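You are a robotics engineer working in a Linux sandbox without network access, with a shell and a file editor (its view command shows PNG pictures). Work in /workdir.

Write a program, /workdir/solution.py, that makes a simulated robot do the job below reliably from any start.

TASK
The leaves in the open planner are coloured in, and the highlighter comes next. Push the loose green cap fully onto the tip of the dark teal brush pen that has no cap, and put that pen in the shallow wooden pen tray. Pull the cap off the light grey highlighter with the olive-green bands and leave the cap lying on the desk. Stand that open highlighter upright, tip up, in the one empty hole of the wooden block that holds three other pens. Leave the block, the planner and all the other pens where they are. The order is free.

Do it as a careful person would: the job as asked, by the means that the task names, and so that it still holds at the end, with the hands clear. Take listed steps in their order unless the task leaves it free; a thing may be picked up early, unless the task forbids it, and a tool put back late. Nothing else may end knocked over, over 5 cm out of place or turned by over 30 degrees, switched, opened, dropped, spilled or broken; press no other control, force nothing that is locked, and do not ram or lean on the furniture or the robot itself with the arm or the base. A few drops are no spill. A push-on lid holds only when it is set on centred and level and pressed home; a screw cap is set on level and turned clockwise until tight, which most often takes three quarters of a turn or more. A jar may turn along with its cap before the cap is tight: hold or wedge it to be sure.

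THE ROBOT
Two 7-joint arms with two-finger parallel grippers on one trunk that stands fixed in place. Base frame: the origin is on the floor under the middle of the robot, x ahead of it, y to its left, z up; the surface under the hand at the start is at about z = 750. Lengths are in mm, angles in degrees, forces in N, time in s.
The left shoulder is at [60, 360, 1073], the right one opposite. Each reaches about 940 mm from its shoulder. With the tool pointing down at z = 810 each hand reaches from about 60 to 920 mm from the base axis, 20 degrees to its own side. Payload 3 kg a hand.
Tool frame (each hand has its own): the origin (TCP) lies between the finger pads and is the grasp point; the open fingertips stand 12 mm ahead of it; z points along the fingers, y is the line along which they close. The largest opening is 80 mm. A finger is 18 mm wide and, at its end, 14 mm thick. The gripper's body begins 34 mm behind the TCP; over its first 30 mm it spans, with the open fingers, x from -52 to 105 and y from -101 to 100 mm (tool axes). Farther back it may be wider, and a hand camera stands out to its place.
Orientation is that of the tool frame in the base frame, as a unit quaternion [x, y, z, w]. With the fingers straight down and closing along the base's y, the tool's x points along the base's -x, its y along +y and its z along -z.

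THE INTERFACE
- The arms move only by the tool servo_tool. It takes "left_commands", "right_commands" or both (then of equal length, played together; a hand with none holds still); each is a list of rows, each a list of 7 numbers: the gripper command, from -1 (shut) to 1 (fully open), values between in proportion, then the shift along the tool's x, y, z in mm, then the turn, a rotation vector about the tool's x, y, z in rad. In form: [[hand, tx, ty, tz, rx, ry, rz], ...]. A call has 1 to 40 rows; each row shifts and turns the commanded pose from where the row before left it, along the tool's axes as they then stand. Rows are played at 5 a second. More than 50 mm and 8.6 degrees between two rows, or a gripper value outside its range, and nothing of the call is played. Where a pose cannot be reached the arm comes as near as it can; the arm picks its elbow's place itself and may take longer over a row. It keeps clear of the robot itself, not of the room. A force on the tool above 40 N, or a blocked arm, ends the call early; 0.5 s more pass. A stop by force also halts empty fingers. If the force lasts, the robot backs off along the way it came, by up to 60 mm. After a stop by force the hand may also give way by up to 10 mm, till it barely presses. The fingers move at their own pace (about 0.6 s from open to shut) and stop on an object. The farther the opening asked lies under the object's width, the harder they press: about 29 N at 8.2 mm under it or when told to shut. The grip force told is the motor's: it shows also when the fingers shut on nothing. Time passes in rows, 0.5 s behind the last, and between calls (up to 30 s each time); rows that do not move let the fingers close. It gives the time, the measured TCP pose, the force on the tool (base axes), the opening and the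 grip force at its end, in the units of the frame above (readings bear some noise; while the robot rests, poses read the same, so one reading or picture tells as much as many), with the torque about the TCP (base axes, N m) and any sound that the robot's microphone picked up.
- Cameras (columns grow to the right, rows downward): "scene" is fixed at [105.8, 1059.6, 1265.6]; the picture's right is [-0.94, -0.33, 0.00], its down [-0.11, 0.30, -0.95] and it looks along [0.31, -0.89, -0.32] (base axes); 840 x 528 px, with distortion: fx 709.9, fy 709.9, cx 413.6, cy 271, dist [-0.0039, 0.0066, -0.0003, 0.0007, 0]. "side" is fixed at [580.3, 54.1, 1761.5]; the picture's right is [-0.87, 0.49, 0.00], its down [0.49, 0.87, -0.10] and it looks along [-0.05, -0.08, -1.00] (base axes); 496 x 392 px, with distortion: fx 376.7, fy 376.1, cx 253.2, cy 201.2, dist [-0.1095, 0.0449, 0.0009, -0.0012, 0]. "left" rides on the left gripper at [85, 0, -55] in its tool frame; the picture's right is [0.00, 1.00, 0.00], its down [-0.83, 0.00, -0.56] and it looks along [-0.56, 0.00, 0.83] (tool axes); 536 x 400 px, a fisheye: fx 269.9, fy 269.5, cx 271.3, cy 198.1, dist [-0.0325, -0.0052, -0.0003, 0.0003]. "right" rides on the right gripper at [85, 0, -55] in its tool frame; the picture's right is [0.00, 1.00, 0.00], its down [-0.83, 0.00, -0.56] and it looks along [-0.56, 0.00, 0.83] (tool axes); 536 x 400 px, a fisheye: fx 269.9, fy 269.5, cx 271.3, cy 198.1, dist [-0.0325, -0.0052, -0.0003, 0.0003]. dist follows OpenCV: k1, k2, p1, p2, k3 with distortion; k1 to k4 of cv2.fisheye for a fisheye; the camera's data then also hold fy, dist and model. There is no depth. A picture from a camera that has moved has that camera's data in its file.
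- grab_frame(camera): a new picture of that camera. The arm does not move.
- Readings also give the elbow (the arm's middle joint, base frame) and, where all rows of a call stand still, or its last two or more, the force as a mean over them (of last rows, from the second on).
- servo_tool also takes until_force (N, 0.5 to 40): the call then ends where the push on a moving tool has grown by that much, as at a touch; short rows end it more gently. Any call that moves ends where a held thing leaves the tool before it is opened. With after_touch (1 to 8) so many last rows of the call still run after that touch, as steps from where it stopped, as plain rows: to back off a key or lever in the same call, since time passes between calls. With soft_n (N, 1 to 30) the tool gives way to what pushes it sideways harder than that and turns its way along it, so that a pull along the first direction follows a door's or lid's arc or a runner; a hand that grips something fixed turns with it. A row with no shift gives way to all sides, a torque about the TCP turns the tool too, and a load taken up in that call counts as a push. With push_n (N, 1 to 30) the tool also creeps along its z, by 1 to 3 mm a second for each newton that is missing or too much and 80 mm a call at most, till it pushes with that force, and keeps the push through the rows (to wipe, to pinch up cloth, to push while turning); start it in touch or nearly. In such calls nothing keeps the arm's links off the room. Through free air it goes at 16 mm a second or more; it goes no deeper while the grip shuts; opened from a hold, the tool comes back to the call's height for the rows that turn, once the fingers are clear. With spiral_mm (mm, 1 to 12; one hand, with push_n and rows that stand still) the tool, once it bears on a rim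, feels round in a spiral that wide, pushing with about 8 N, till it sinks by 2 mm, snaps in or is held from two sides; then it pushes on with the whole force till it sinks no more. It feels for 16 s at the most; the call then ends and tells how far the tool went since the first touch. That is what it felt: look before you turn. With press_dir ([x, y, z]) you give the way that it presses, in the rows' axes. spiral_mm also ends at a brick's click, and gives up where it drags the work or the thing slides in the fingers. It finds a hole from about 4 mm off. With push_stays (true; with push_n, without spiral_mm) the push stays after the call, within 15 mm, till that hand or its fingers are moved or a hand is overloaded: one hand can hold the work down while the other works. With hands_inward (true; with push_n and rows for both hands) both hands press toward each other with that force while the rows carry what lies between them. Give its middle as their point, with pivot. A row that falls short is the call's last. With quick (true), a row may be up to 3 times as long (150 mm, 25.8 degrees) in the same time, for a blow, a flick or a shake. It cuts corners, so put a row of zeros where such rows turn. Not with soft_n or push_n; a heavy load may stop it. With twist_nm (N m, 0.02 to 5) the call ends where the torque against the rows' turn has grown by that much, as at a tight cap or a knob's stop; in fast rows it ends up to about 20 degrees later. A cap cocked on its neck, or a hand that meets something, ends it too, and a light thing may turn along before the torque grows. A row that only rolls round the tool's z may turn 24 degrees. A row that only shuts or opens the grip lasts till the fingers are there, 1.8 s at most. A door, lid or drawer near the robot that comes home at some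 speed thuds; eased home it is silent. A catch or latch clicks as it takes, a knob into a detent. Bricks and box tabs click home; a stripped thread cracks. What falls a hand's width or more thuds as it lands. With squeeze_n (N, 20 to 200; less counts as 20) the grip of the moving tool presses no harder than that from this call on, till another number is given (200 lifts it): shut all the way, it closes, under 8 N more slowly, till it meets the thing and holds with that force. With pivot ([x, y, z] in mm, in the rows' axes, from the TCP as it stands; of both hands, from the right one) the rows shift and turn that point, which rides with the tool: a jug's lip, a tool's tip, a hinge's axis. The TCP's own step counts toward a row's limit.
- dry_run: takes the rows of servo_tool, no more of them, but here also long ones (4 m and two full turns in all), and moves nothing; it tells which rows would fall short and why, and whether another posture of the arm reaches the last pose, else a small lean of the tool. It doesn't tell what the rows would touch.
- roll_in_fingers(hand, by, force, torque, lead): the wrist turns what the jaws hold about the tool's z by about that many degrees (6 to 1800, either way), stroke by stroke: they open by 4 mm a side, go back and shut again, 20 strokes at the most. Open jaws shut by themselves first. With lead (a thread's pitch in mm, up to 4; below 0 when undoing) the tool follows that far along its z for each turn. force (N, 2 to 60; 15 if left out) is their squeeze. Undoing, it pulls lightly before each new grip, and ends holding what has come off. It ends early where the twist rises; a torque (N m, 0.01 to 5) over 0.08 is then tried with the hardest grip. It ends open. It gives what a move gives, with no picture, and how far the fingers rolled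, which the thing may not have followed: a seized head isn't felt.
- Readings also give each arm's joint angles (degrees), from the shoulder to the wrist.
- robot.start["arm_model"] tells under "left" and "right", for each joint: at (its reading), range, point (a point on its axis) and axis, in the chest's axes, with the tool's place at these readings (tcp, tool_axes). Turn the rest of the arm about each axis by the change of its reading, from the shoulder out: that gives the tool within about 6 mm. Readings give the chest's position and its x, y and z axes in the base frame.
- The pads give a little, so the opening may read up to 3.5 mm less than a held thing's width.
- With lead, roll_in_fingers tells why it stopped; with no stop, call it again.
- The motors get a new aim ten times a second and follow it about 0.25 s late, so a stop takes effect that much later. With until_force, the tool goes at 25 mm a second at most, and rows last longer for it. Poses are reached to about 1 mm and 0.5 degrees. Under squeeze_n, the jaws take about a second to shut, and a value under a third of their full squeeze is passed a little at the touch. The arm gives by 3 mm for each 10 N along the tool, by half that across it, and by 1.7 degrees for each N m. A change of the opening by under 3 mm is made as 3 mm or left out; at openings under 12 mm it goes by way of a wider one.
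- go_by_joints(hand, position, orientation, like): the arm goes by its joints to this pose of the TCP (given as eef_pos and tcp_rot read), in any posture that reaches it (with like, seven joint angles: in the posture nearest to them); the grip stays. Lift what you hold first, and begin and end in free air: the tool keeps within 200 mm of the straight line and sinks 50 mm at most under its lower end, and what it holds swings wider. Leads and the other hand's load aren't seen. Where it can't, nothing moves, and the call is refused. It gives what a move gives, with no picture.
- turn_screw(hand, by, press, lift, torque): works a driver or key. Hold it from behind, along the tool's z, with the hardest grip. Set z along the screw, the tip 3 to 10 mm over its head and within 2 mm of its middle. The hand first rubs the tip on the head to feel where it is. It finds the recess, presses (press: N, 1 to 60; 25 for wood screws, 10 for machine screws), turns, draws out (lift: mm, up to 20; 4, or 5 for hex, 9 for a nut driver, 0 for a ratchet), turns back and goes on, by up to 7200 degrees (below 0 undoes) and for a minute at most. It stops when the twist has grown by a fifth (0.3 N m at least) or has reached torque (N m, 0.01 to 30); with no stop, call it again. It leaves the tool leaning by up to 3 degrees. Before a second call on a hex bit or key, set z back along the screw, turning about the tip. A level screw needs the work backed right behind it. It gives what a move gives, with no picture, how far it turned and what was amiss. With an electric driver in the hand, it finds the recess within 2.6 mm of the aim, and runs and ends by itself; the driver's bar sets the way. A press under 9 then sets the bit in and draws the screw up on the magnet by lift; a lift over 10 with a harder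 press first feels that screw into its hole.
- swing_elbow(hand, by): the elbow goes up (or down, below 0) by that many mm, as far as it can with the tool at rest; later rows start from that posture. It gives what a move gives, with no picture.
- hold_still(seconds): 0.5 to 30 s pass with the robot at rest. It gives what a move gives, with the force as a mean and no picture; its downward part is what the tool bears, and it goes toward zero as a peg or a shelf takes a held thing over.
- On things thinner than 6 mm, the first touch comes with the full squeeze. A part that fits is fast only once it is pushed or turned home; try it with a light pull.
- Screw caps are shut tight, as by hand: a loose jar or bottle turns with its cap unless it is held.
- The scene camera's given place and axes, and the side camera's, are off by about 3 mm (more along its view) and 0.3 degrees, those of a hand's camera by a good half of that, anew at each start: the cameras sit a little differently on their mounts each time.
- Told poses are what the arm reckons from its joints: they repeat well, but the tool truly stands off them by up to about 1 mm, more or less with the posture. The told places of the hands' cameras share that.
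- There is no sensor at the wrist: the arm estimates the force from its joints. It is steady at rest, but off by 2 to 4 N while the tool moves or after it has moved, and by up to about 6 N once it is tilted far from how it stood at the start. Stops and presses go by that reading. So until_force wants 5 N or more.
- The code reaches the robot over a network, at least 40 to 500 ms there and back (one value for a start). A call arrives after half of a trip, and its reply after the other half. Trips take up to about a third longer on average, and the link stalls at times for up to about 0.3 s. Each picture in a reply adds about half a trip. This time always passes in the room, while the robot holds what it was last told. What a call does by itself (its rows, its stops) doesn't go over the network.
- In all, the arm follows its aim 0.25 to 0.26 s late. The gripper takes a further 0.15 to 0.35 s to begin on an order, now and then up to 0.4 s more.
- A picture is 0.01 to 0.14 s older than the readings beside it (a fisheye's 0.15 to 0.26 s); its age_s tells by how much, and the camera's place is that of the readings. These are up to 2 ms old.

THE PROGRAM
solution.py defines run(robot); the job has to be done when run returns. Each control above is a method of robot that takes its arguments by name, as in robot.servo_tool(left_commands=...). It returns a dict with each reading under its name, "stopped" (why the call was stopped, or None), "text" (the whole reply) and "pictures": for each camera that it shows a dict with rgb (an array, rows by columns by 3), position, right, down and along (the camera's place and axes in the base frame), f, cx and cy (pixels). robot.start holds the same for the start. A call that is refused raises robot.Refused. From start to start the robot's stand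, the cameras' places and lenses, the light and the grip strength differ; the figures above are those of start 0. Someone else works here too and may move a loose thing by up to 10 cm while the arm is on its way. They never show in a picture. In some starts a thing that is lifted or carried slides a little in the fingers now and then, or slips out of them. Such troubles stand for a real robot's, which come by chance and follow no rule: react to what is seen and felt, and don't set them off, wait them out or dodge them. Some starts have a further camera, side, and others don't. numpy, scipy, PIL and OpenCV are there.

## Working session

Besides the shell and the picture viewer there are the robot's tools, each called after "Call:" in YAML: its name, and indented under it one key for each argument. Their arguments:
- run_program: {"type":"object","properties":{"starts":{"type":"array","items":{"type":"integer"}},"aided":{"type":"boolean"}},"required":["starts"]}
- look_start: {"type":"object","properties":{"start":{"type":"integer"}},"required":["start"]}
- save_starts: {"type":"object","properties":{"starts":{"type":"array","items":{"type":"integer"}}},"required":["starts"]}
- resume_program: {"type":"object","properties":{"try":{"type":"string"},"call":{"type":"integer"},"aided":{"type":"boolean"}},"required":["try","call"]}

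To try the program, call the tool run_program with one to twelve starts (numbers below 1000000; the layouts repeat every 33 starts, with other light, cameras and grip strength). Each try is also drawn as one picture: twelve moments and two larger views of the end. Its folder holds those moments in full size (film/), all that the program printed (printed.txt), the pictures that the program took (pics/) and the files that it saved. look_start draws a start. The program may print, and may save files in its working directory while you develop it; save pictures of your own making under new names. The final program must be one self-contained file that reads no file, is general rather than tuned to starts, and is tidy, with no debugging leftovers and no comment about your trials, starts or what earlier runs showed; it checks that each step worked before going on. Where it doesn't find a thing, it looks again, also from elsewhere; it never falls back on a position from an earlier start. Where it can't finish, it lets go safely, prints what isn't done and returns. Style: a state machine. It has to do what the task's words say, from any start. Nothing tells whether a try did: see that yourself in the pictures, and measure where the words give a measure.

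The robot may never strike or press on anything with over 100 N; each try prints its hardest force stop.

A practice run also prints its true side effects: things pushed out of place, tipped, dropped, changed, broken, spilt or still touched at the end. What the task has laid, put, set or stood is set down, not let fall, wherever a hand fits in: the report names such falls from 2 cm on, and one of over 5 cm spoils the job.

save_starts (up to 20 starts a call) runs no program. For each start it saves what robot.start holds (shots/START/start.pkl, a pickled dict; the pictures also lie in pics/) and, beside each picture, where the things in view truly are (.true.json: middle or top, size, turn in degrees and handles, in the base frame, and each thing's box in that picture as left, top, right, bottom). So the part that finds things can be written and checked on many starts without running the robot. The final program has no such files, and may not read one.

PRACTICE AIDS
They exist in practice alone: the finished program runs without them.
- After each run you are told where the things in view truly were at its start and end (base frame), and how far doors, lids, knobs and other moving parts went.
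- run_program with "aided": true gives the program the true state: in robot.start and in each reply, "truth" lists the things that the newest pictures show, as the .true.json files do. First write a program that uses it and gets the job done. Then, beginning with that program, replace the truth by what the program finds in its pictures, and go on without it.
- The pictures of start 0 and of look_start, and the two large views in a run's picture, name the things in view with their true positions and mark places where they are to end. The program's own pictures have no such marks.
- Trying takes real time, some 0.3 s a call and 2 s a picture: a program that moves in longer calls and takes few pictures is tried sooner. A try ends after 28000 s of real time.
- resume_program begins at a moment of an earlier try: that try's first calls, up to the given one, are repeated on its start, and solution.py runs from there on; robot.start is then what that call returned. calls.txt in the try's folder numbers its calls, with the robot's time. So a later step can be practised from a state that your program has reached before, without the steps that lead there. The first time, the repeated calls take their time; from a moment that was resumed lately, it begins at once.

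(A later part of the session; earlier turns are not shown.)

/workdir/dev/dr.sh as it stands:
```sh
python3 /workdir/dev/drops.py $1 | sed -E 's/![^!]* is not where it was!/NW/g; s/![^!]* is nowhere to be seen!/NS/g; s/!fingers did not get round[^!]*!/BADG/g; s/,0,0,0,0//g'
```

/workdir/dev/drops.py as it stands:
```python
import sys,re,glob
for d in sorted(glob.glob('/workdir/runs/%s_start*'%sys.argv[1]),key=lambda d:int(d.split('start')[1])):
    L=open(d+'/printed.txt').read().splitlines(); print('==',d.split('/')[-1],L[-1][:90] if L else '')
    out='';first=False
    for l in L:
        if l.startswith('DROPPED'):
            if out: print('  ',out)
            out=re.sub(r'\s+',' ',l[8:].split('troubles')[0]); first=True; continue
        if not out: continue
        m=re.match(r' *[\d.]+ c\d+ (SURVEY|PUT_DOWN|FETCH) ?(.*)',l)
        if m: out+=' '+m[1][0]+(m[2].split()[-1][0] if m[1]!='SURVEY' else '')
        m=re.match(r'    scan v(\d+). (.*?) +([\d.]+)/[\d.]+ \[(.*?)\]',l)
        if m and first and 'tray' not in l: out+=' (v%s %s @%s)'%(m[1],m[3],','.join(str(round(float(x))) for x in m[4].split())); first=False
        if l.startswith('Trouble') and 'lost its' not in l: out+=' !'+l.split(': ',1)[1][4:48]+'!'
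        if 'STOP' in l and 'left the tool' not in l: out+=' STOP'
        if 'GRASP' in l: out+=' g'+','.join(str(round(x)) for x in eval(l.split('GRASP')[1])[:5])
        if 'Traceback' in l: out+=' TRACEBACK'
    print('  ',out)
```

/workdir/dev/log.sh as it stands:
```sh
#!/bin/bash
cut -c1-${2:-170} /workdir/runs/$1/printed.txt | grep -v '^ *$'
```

Call:
run_program:
  starts: [72,4,5,8]
  aided: true

```text
start 72: the program ran to its end; ended at 2074 s after 734 calls; force stops 0; side effects: none; picture: runs/040_start72/film.png
truly, at the start (base frame, mm): sage brush pen middle [818.0, -104.0, 767.0], turned 13.0 degrees; pen tray top [500.0, -150.0, 755.0], turned -90.0 degrees; olive highlighter middle [468.0, 100.0, 756.0], turned -90.0 degrees; marker stand's hole top [570.0, 256.0, 754.0], turned 90.0 degrees; blush highlighter cap middle [571.0, 230.0, 872.0], turned -180.0 degrees; sepia fineliner cap middle [571.0, 204.0, 872.0], turned -180.0 degrees; black fineliner cap middle [571.0, 178.0, 872.0], turned -180.0 degrees; blush highlighter middle [570.0, 230.0, 816.0], turned -180.0 degrees; sepia fineliner middle [570.0, 204.0, 816.0], turned -180.0 degrees; black fineliner middle [570.0, 178.0, 816.0], turned -180.0 degrees; brick brush pen middle [495.0, -167.0, 760.0], turned -90.0 degrees; mist brush pen middle [497.0, -147.0, 760.0], turned -90.0 degrees; marker stand middle [570.0, 217.0, 779.0], turned 90.0 degrees; sand pen cap middle [535.0, 330.0, 756.0], turned 90.0 degrees; sand brush pen middle [611.0, 330.0, 755.0], turned 90.0 degrees; cocoa brush pen middle [496.0, -126.0, 760.0], turned -90.0 degrees
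truly, at the end (base frame, mm): sage brush pen middle [504.0, -217.0, 761.0], turned 106.0 degrees; pen tray top [500.0, -150.0, 755.0], turned -90.0 degrees; olive highlighter middle [571.0, 258.0, 816.0], turned 2.0 degrees; marker stand's hole top [570.0, 257.0, 754.0], turned 90.0 degrees; olive highlighter cap middle [640.0, -247.0, 755.0], turned -168.0 degrees; black fineliner cap middle [571.0, 179.0, 872.0], turned 180.0 degrees; sepia fineliner cap middle [571.0, 205.0, 872.0], turned 180.0 degrees; blush highlighter cap middle [571.0, 231.0, 872.0], turned 180.0 degrees; rose brush pen middle [768.0, -217.0, 755.0], turned 154.0 degrees; brick pen cap middle [570.0, -167.0, 761.0], turned -90.0 degrees; eraser middle [630.0, -420.0, 756.0], turned -70.0 degrees; mist pen cap middle [572.0, -146.0, 761.0], turned -90.0 degrees; black fineliner middle [570.0, 179.0, 816.0], turned 180.0 degrees; cocoa pen cap middle [571.0, -126.0, 761.0], turned -90.0 degrees; sepia fineliner middle [570.0, 205.0, 816.0], turned 180.0 degrees; sky pen cap middle [570.0, -105.0, 761.0], turned -90.0 degrees
truly, parts that move: binder clip lever turns from 0 (shut) to 67 (open) degrees: 32.9 at the start, 32.2 to 32.9 on the way, 32.2 at the end; planner cover turns from 0 (shut) to 180 (open) degrees: 177.9 at the start, 177.9 to 177.9 on the way, 177.9 at the end; binder clip lever turns from 0 (shut) to 67 (open) degrees: 32.9 at the start, 32.2 to 33.8 on the way, 32.2 at the end; binder clip lever turns from 0 (shut) to 68 (open) degrees: 31.4 at the start, 31.4 to 31.4 on the way, 31.4 at the end; binder clip lever turns from 0 (shut) to 68 (open) degrees: 31.4 at the start, 31.4 to 31.4 on the way, 31.4 at the end; label printer's power key slides from 0 (shut) to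 2 (open) mm: -0 at the start, -0 to -0 on the way, -0 at the end; print key slides from 0 (shut) to 2 (open) mm: -0 at the start, -0 to -0 on the way, -0 at the end; cassette flap turns from 0 (shut) to 110 (open) degrees: -0 at the start, -0 to -0 on the way, -0 at the end
                                                                                                                                                                                                                                                                                                                                                                                                                                                                                                                                                                                                                                                                                                                                                                                                                                                                                                                                                                                                                                                                                                                                                                                                                                                                                                                                                                                                                                                                                                                                                                                                                                                                                                                                                                                                                                                                                                                                                                                                                                                                                                                                                                                                            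                                                                                                                                                                                                                                                                                     
END 2074.1 c734 {'lay_cap': 1} ['lay_cap', 'mate', 'press', 'stand', 'stow', 'uncap', 'withdraw']

start 4: the program ran to its end; ended at 1056 s after 440 calls; force stops 0; side effects: none; picture: runs/040_start4/film.png
truly, at the start (base frame, mm): sage brush pen middle [768.0, -154.0, 767.0], turned 13.0 degrees; pen tray top [450.0, -200.0, 755.0], turned -90.0 degrees; olive highlighter middle [418.0, 50.0, 756.0], turned -90.0 degrees; marker stand's hole top [520.0, 206.0, 754.0], turned 90.0 degrees; sepia fineliner cap middle [521.0, 154.0, 872.0], turned -180.0 degrees; blush highlighter cap middle [521.0, 180.0, 872.0], turned -180.0 degrees; black fineliner cap middle [521.0, 128.0, 872.0], turned -180.0 degrees; sepia fineliner middle [520.0, 154.0, 816.0], turned -180.0 degrees; blush highlighter middle [520.0, 180.0, 816.0], turned -180.0 degrees; black fineliner middle [520.0, 128.0, 816.0], turned -180.0 degrees; marker stand middle [520.0, 167.0, 779.0], turned 90.0 degrees; sand brush pen middle [561.0, 280.0, 755.0], turned 90.0 degrees; sand pen cap middle [485.0, 280.0, 756.0], turned 90.0 degrees; binder clip lever middle [701.0, 131.0, 765.0], turned to 32.9 degrees (shut 0.0, open 67.0); ochre brush pen middle [561.0, 330.0, 755.0], turned 90.0 degrees; ochre pen cap middle [485.0, 330.0, 756.0], turned 90.0 degrees
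truly, at the end (base frame, mm): sage brush pen middle [456.0, -271.0, 761.0], turned 106.0 degrees; pen tray top [450.0, -200.0, 755.0], turned -90.0 degrees; olive highlighter middle [521.0, 207.0, 816.0], turned 0.0 degrees; marker stand's hole top [520.0, 206.0, 754.0], turned 90.0 degrees; olive highlighter cap middle [645.0, -250.0, 755.0], turned 90.0 degrees; rose brush pen middle [717.0, -267.0, 755.0], turned 154.0 degrees; black fineliner cap middle [521.0, 128.0, 872.0], turned 180.0 degrees; sepia fineliner cap middle [521.0, 154.0, 872.0], turned 180.0 degrees; rose pen cap middle [751.0, -199.0, 756.0], turned 154.0 degrees; brick pen cap middle [520.0, -217.0, 761.0], turned -90.0 degrees; blush highlighter cap middle [521.0, 180.0, 872.0], turned 180.0 degrees; mist pen cap middle [522.0, -196.0, 761.0], turned -90.0 degrees; cocoa pen cap middle [521.0, -176.0, 761.0], turned -90.0 degrees; binder clip lever middle [702.0, 130.0, 765.0], turned to 32.5 degrees (shut 0.0, open 67.0); sky pen cap middle [520.0, -155.0, 761.0], turned -90.0 degrees; left calendar page middle [727.0, 66.0, 762.0], its own corners [[609.0, 96.0, 764.0], [653.0, -34.0, 759.0], [847.0, 35.0, 759.0], [799.0, 164.0, 764.0]], 100% lying open
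truly, parts that move: binder clip lever turns from 0 (shut) to 67 (open) degrees: 32.9 at the start, 31.9 to 32.9 on the way, 32.5 at the end; binder clip lever turns from 0 (shut) to 67 (open) degrees: 32.9 at the start, 31.9 to 34.4 on the way, 32.8 at the end; binder clip lever turns from 0 (shut) to 68 (open) degrees: 31.4 at the start, 31.4 to 31.4 on the way, 31.4 at the end; planner cover turns from 0 (shut) to 180 (open) degrees: 177.9 at the start, 177.9 to 177.9 on the way, 177.9 at the end; binder clip lever turns from 0 (shut) to 67 (open) degrees: 33.9 at the start, 32.3 to 33.9 on the way, 32.5 at the end; label printer's power key slides from 0 (shut) to 2 (open) mm: -0 at the start, -0 to -0 on the way, -0 at the end; print key slides from 0 (shut) to 2 (open) mm: -0 at the start, -0 to -0 on the way, -0 at the end; cassette flap turns from 0 (shut) to 110 (open) degrees: -0 at the start, -0 to -0 on the way, -0 at the end
                                                                                                                                                                                                                                                                                                                                                                                                                                                                                                                                                                                                                                                                                                                                                                                                                                                                                                                                                                                                                                                                                                                                                                                                                                                                                                                                                                                                                                                                                                     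                                                                                                                                                                                                                                                                                                                                                                                                                                                                                                                                                                                                                                                                                                                                                                                                                                                                                                                                                                                            
END 1056.2 c440 {'lay_cap': 1} ['lay_cap', 'mate', 'press', 'stand', 'stow', 'uncap', 'withdraw']

start 5: the program ran to its end; ended at 994 s after 363 calls; force stops 1, the hardest at 40 N; side effects: none; picture: runs/040_start5/film.png
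truly, at the start (base frame, mm): sage brush pen middle [768.0, -104.0, 767.0], turned 13.0 degrees; pen tray top [450.0, -150.0, 755.0], turned -90.0 degrees; olive highlighter middle [418.0, 100.0, 756.0], turned -90.0 degrees; marker stand's hole top [520.0, 256.0, 754.0], turned 90.0 degrees; blush highlighter cap middle [521.0, 230.0, 872.0], turned 180.0 degrees; sepia fineliner cap middle [521.0, 204.0, 872.0], turned 180.0 degrees; black fineliner cap middle [521.0, 178.0, 872.0], turned 180.0 degrees; blush highlighter middle [520.0, 230.0, 816.0], turned 180.0 degrees; sepia fineliner middle [520.0, 204.0, 816.0], turned 180.0 degrees; black fineliner middle [520.0, 178.0, 816.0], turned 180.0 degrees; brick pen cap middle [520.0, -167.0, 761.0], turned -90.0 degrees; mist pen cap middle [522.0, -147.0, 761.0], turned -90.0 degrees; cocoa pen cap middle [521.0, -126.0, 761.0], turned -90.0 degrees; brick brush pen middle [444.0, -167.0, 760.0], turned -90.0 degrees; mist brush pen middle [446.0, -147.0, 760.0], turned -90.0 degrees; sky pen cap middle [520.0, -106.0, 761.0], turned -90.0 degrees
truly, at the end (base frame, mm): sage brush pen middle [456.0, -221.0, 761.0], turned 106.0 degrees; pen tray top [450.0, -150.0, 755.0], turned -90.0 degrees; olive highlighter middle [520.0, 256.0, 816.0], turned 1.0 degrees; marker stand's hole top [520.0, 256.0, 754.0], turned 90.0 degrees; olive highlighter cap middle [639.0, -250.0, 755.0], turned 9.0 degrees; rose brush pen middle [717.0, -217.0, 755.0], turned 154.0 degrees; black fineliner cap middle [521.0, 178.0, 872.0], turned 180.0 degrees; sepia fineliner cap middle [521.0, 204.0, 872.0], turned 180.0 degrees; eraser middle [580.0, -420.0, 756.0], turned -70.0 degrees; brick pen cap middle [520.0, -167.0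, 761.0], turned -90.0 degrees; rose pen cap middle [751.0, -149.0, 756.0], turned 154.0 degrees; left calendar page middle [727.0, 116.0, 762.0], its own corners [[609.0, 146.0, 764.0], [653.0, 16.0, 759.0], [847.0, 84.0, 759.0], [799.0, 214.0, 764.0]], 100% lying open; blush highlighter cap middle [521.0, 230.0, 872.0], turned 180.0 degrees; mist pen cap middle [522.0, -147.0, 761.0], turned -90.0 degrees; planner cover middle [726.0, 118.0, 757.0], turned to 177.9 degrees (shut 0.0, open 180.0); binder clip lever middle [702.0, 180.0, 765.0], turned to 32.4 degrees (shut 0.0, open 67.0)
truly, parts that move: binder clip lever turns from 0 (shut) to 67 (open) degrees: 32.9 at the start, 32.2 to 34.2 on the way, 32.2 at the end; planner cover turns from 0 (shut) to 180 (open) degrees: 177.9 at the start, 177.9 to 177.9 on the way, 177.9 at the end; binder clip lever turns from 0 (shut) to 68 (open) degrees: 31.4 at the start, 31.4 to 31.4 on the way, 31.4 at the end; binder clip lever turns from 0 (shut) to 67 (open) degrees: 32.9 at the start, 32.4 to 33.1 on the way, 32.4 at the end; label printer's power key slides from 0 (shut) to 2 (open) mm: -0 at the start, -0 to -0 on the way, -0 at the end; print key slides from 0 (shut) to 2 (open) mm: -0 at the start, -0 to -0 on the way, -0 at the end; cassette flap turns from 0 (shut) to 110 (open) degrees: -0 at the start, -0 to -0 on the way, -0 at the end; binder clip lever turns from 0 (shut) to 67 (open) degrees: 32.4 at the start, 32.4 to 32.4 on the way, 32.4 at the end
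                                                                                                                                                                                                                                                                                                                                                                                                                                                                                                                                                                                                                                                                                                                                                                                                                                                                                                                                                                                                                                                                                                                                                                                                                                                                                                                                                                                                                                                                                                                                                                                                                                                                                                                                                                                                                                                                                                                                                                                                                                                                                                                                                                                                                                                                                                                                                                                                                                                                                                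  
END 994.0 c363 {'lay_cap': 1} ['lay_cap', 'mate', 'press', 'stand', 'stow', 'uncap', 'withdraw']

start 8: the program ran to its end; ended at 839 s after 307 calls; force stops 0; side effects: none; picture: runs/040_start8/film.png
truly, at the start (base frame, mm): sage brush pen middle [768.0, -104.0, 767.0], turned 13.0 degrees; pen tray top [450.0, -150.0, 755.0], turned -90.0 degrees; olive highlighter middle [418.0, 100.0, 756.0], turned -90.0 degrees; marker stand's hole top [520.0, 256.0, 754.0], turned 90.0 degrees; blush highlighter cap middle [521.0, 230.0, 872.0], turned 180.0 degrees; sepia fineliner cap middle [521.0, 204.0, 872.0], turned 180.0 degrees; black fineliner cap middle [521.0, 178.0, 872.0], turned 180.0 degrees; blush highlighter middle [520.0, 230.0, 816.0], turned 180.0 degrees; sepia fineliner middle [520.0, 204.0, 816.0], turned 180.0 degrees; black fineliner middle [520.0, 178.0, 816.0], turned 180.0 degrees; marker stand middle [520.0, 217.0, 779.0], turned 90.0 degrees; sand pen cap middle [485.0, 330.0, 756.0], turned 90.0 degrees; sand brush pen middle [561.0, 330.0, 755.0], turned 90.0 degrees; ochre pen cap middle [485.0, 380.0, 756.0], turned 90.0 degrees; ochre brush pen middle [561.0, 380.0, 755.0], turned 90.0 degrees; brick pen cap middle [520.0, -167.0, 761.0], turned -90.0 degrees
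truly, at the end (base frame, mm): sage brush pen middle [455.0, -218.0, 761.0], turned 106.0 degrees; pen tray top [450.0, -150.0, 755.0], turned -90.0 degrees; olive highlighter middle [520.0, 257.0, 816.0], turned 0.0 degrees; marker stand's hole top [520.0, 256.0, 754.0], turned 90.0 degrees; olive highlighter cap middle [636.0, -248.0, 755.0], turned 10.0 degrees; rose brush pen middle [718.0, -217.0, 755.0], turned 153.0 degrees; black fineliner cap middle [521.0, 178.0, 872.0], turned 180.0 degrees; sepia fineliner cap middle [521.0, 204.0, 872.0], turned 180.0 degrees; eraser middle [580.0, -420.0, 756.0], turned -70.0 degrees; brick pen cap middle [520.0, -167.0, 761.0], turned -90.0 degrees; rose pen cap middle [752.0, -150.0, 756.0], turned 153.0 degrees; left calendar page middle [733.0, 123.0, 762.0], its own corners [[615.0, 152.0, 764.0], [661.0, 22.0, 759.0], [854.0, 93.0, 759.0], [805.0, 222.0, 764.0]], 100% lying open; blush highlighter cap middle [521.0, 230.0, 872.0], turned 180.0 degrees; mist pen cap middle [522.0, -147.0, 761.0], turned -90.0 degrees; planner cover middle [733.0, 125.0, 757.0], turned to 177.9 degrees (shut 0.0, open 180.0); binder clip lever middle [708.0, 187.0, 765.0], turned to 32.0 degrees (shut 0.0, open 67.0)
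truly, parts that move: binder clip lever turns from 0 (shut) to 67 (open) degrees: 32.9 at the start, 32.2 to 33.1 on the way, 33.1 at the end; planner cover turns from 0 (shut) to 180 (open) degrees: 177.9 at the start, 177.9 to 177.9 on the way, 177.9 at the end; binder clip lever turns from 0 (shut) to 68 (open) degrees: 31.4 at the start, 31.4 to 31.4 on the way, 31.4 at the end; binder clip lever turns from 0 (shut) to 67 (open) degrees: 32.9 at the start, 32 to 32.9 on the way, 32 at the end; label printer's power key slides from 0 (shut) to 2 (open) mm: -0 at the start, -0 to -0 on the way, -0 at the end; print key slides from 0 (shut) to 2 (open) mm: -0 at the start, -0 to -0 on the way, -0 at the end; cassette flap turns from 0 (shut) to 110 (open) degrees: -0 at the start, -0 to -0 on the way, -0 at the end; binder clip lever turns from 0 (shut) to 67 (open) degrees: 32 at the start, 32 to 32 on the way, 32 at the end
                                                                                                                                                                                                                                                                                                                                                                                                                                                                                                                                                                                                                                                                                                                                                                                                                                                                                                                                                                                                                                                                                                                                                                                                                                                                                                                                                                                                                                                                                                                 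                                                                                                                                                                                                                                                                                                                                                                                                                                                                                                                                                                                                                                                                                                                                                                                                                                                                                                                                                                                 
END 839.1 c307 {'lay_cap': 3} ['lay_cap', 'mate', 'press', 'stand', 'stow', 'uncap', 'withdraw']
```

```bash
cd /workdir; dev/dr.sh 040; dev/log.sh 040_start5 200 | grep -B12 -A4 'STOP' | grep -v 'scan\|see ' | head -50
```

```text
== 040_start4 END 1056.2 c440 {'lay_cap': 1} ['lay_cap', 'mate', 'press', 'stand', 'stow', 'uncap', 'wit
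   green cap from [ 639. -279. 807.]  !go on purpose! Pr (v15 0.84 @606,-297,750) Fr NW Fr g32 S Pr Fr g16,90,-15,0,0 Pr Fr g32 Fl g-17 Pl Fl g5
   green cap from [ 649. -277. 807.]  !go on purpose! Pr (v54 0.81 @608,-250,752) Fr g5 Pr Fr g32 Fl g5
   green cap from [ 637. -167. 806.]  !go on purpose! Fl NW S (v72 0.84 @631,-172,775) Fl g16,150,-15,0,0 Pl Fl g5 Fl g18
   highlighter's cap from [ 639. -186. 811.]  !go on purpose! Fr (v105 0.89 @632,-225,752) g0
   highlighter's cap from [ 655. -167. 812.]  !go on purpose! Fr (v109 0.89 @608,-174,752) g0
   highlighter's cap from [ 660. -190. 811.]  !go on purpose! Fr (v113 0.85 @684,-190,754) g0
== 040_start5 END 994.0 c363 {'lay_cap': 1} ['lay_cap', 'mate', 'press', 'stand', 'stow', 'uncap', 'with
   green cap from [ 636. -185. 806.]  !go on purpose! Fl NW S (v17 0.85 @635,-187,773) Fl g16,150,-15,0,0 Pl Fl g5
   green cap from [ 638. -152. 808.]  !go on purpose! Fl NW S (v33 0.88 @623,-156,774) Fl g16,180,-15,0,0 Pl Fl g5
   green cap from [ 643. -277. 808.]  !go on purpose! Pr (v51 0.87 @604,-277,752) Fr g5 Pr Fr g32 STOP Fl g5 Fl g18
   highlighter's cap from [ 660. -162. 812.]  !go on purpose! Fr (v84 0.94 @656,-164,757) g0
   highlighter's cap from [ 651. -209. 811.]  !go on purpose! Fr (v88 0.94 @676,-229,755) g-11
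   highlighter's cap from [ 633. -164. 812.]  !go on purpose! Fr (v92 0.94 @570,-125,757) g0,90,0,0,0
== 040_start8 END 839.1 c307 {'lay_cap': 3} ['lay_cap', 'mate', 'press', 'stand', 'stow', 'uncap', 'with
   green cap from [ 635. -187. 807.]  !go on purpose! Fl NW S (v14 0.85 @635,-188,774) Fl g16,150,-15,0,0 Pl Fl g5
   green cap from [ 658. -146. 807.]  !go on purpose! Fl NW S (v33 0.89 @657,-148,775) Fl g16,180,-15,0,0 Pl Fl g5
   green cap from [ 638. -209. 807.]  !go on purpose! Fl (v49 0.93 @640,-184,754) g5 Fl g18
   highlighter's cap from [ 643. -272. 811.]  STOP !ped in row 3 (right hand): the arm was block! Fr (v70 0.90 @633,-308,756) g0
   highlighter's cap from [ 657. -265. 811.]  STOP !ped in row 3 (right hand): the arm was block! Fr (v74 0.93 @665,-298,755) g-11 BADG Fr g0,90,0,0,0 !rm cannot go where it was sent!
== 040_start72 END 2074.1 c734 {'lay_cap': 1} ['lay_cap', 'mate', 'press', 'stand', 'stow', 'uncap', 'wit
   green cap from [ 644. -157. 807.]  !go on purpose! Fl NW S (v17 0.89 @640,-166,774) Fl g16,150,-15,0,0 Pl Fl g5
   green cap from [ 657. -263. 807.]  !go on purpose! Pr (v33 0.83 @601,-313,751) Fr g5 Pr Fr g32 Fl g5,180,0,0,0 Pl Fl g5,180,0,0,0 Pl Fl g5,180,0,0,0 Pl Fl NW S NS Pr Fl g18
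   highlighter's cap from [ 714. -148. 811.]  !go on purpose! Fr (v85 0.84 @654,-250,751) g32 S NS S Pl Fl g5
   green cap from [ 655. -158. 808.]  !go on purpose! Fl (v108 0.92 @664,-132,757) g5 BADG Fl g-2 BADG Fl g0,90,0,0,0 BADG Fl g12 BADG Fl g0,270,0,0,0 BADG Fl g5 BADG Fl g-7 BADG Fl g0,90,0,0,0 BADG Pr Fr g0
   highlighter's cap from [ 706. -199. 811.]  !go on purpose! Fr (v139 0.84 @682,-308,751) g32 Fl g5 BADG Fl g-2 BADG Fl g0,270,0,0,0 BADG Fl g12 BADG Fl g0,90,0,0,0 BADG Fl g5 BADG Fl g-2 BADG Fl g0,270,0,0,0 Pl Fl g5 Fr g0
   highlighter's cap from [ 640. -215. 811.]  !go on purpose! Fr (v186 0.89 @653,-238,756) g0 Fl g18
    527.8 c187 touch right True at [ 625.3 -170.4  762.6] off [-0.3  1.1  7.2]
    531.6 c189 jaws right 25 24.8 0.2
536.1 c192 FETCH brush pen right
    GRASP [32.0, 0.0, 0.0, 0.0, 0.0, 10.1, 0.0, 0.0]
    557.5 c201 touch right True at [ 609.4 -308.6  762.3] off [ 0.2 -0.2 11.1]
       557.5 c202 STOP stopped in row 1 (right hand): the force on the tool passed its limit at 40 N (the readings are from after the stop); the commanded pose is now the measured one [[0.2, -0.8, 1.0
    561.0 c203 jaws right 0 9.4 25.1
    fuse brush pen [-31.7   0.1   8.6] az0 el-1  err[-0.2  1.5 -0.5]
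563.1 c205 FETCH green cap left
```

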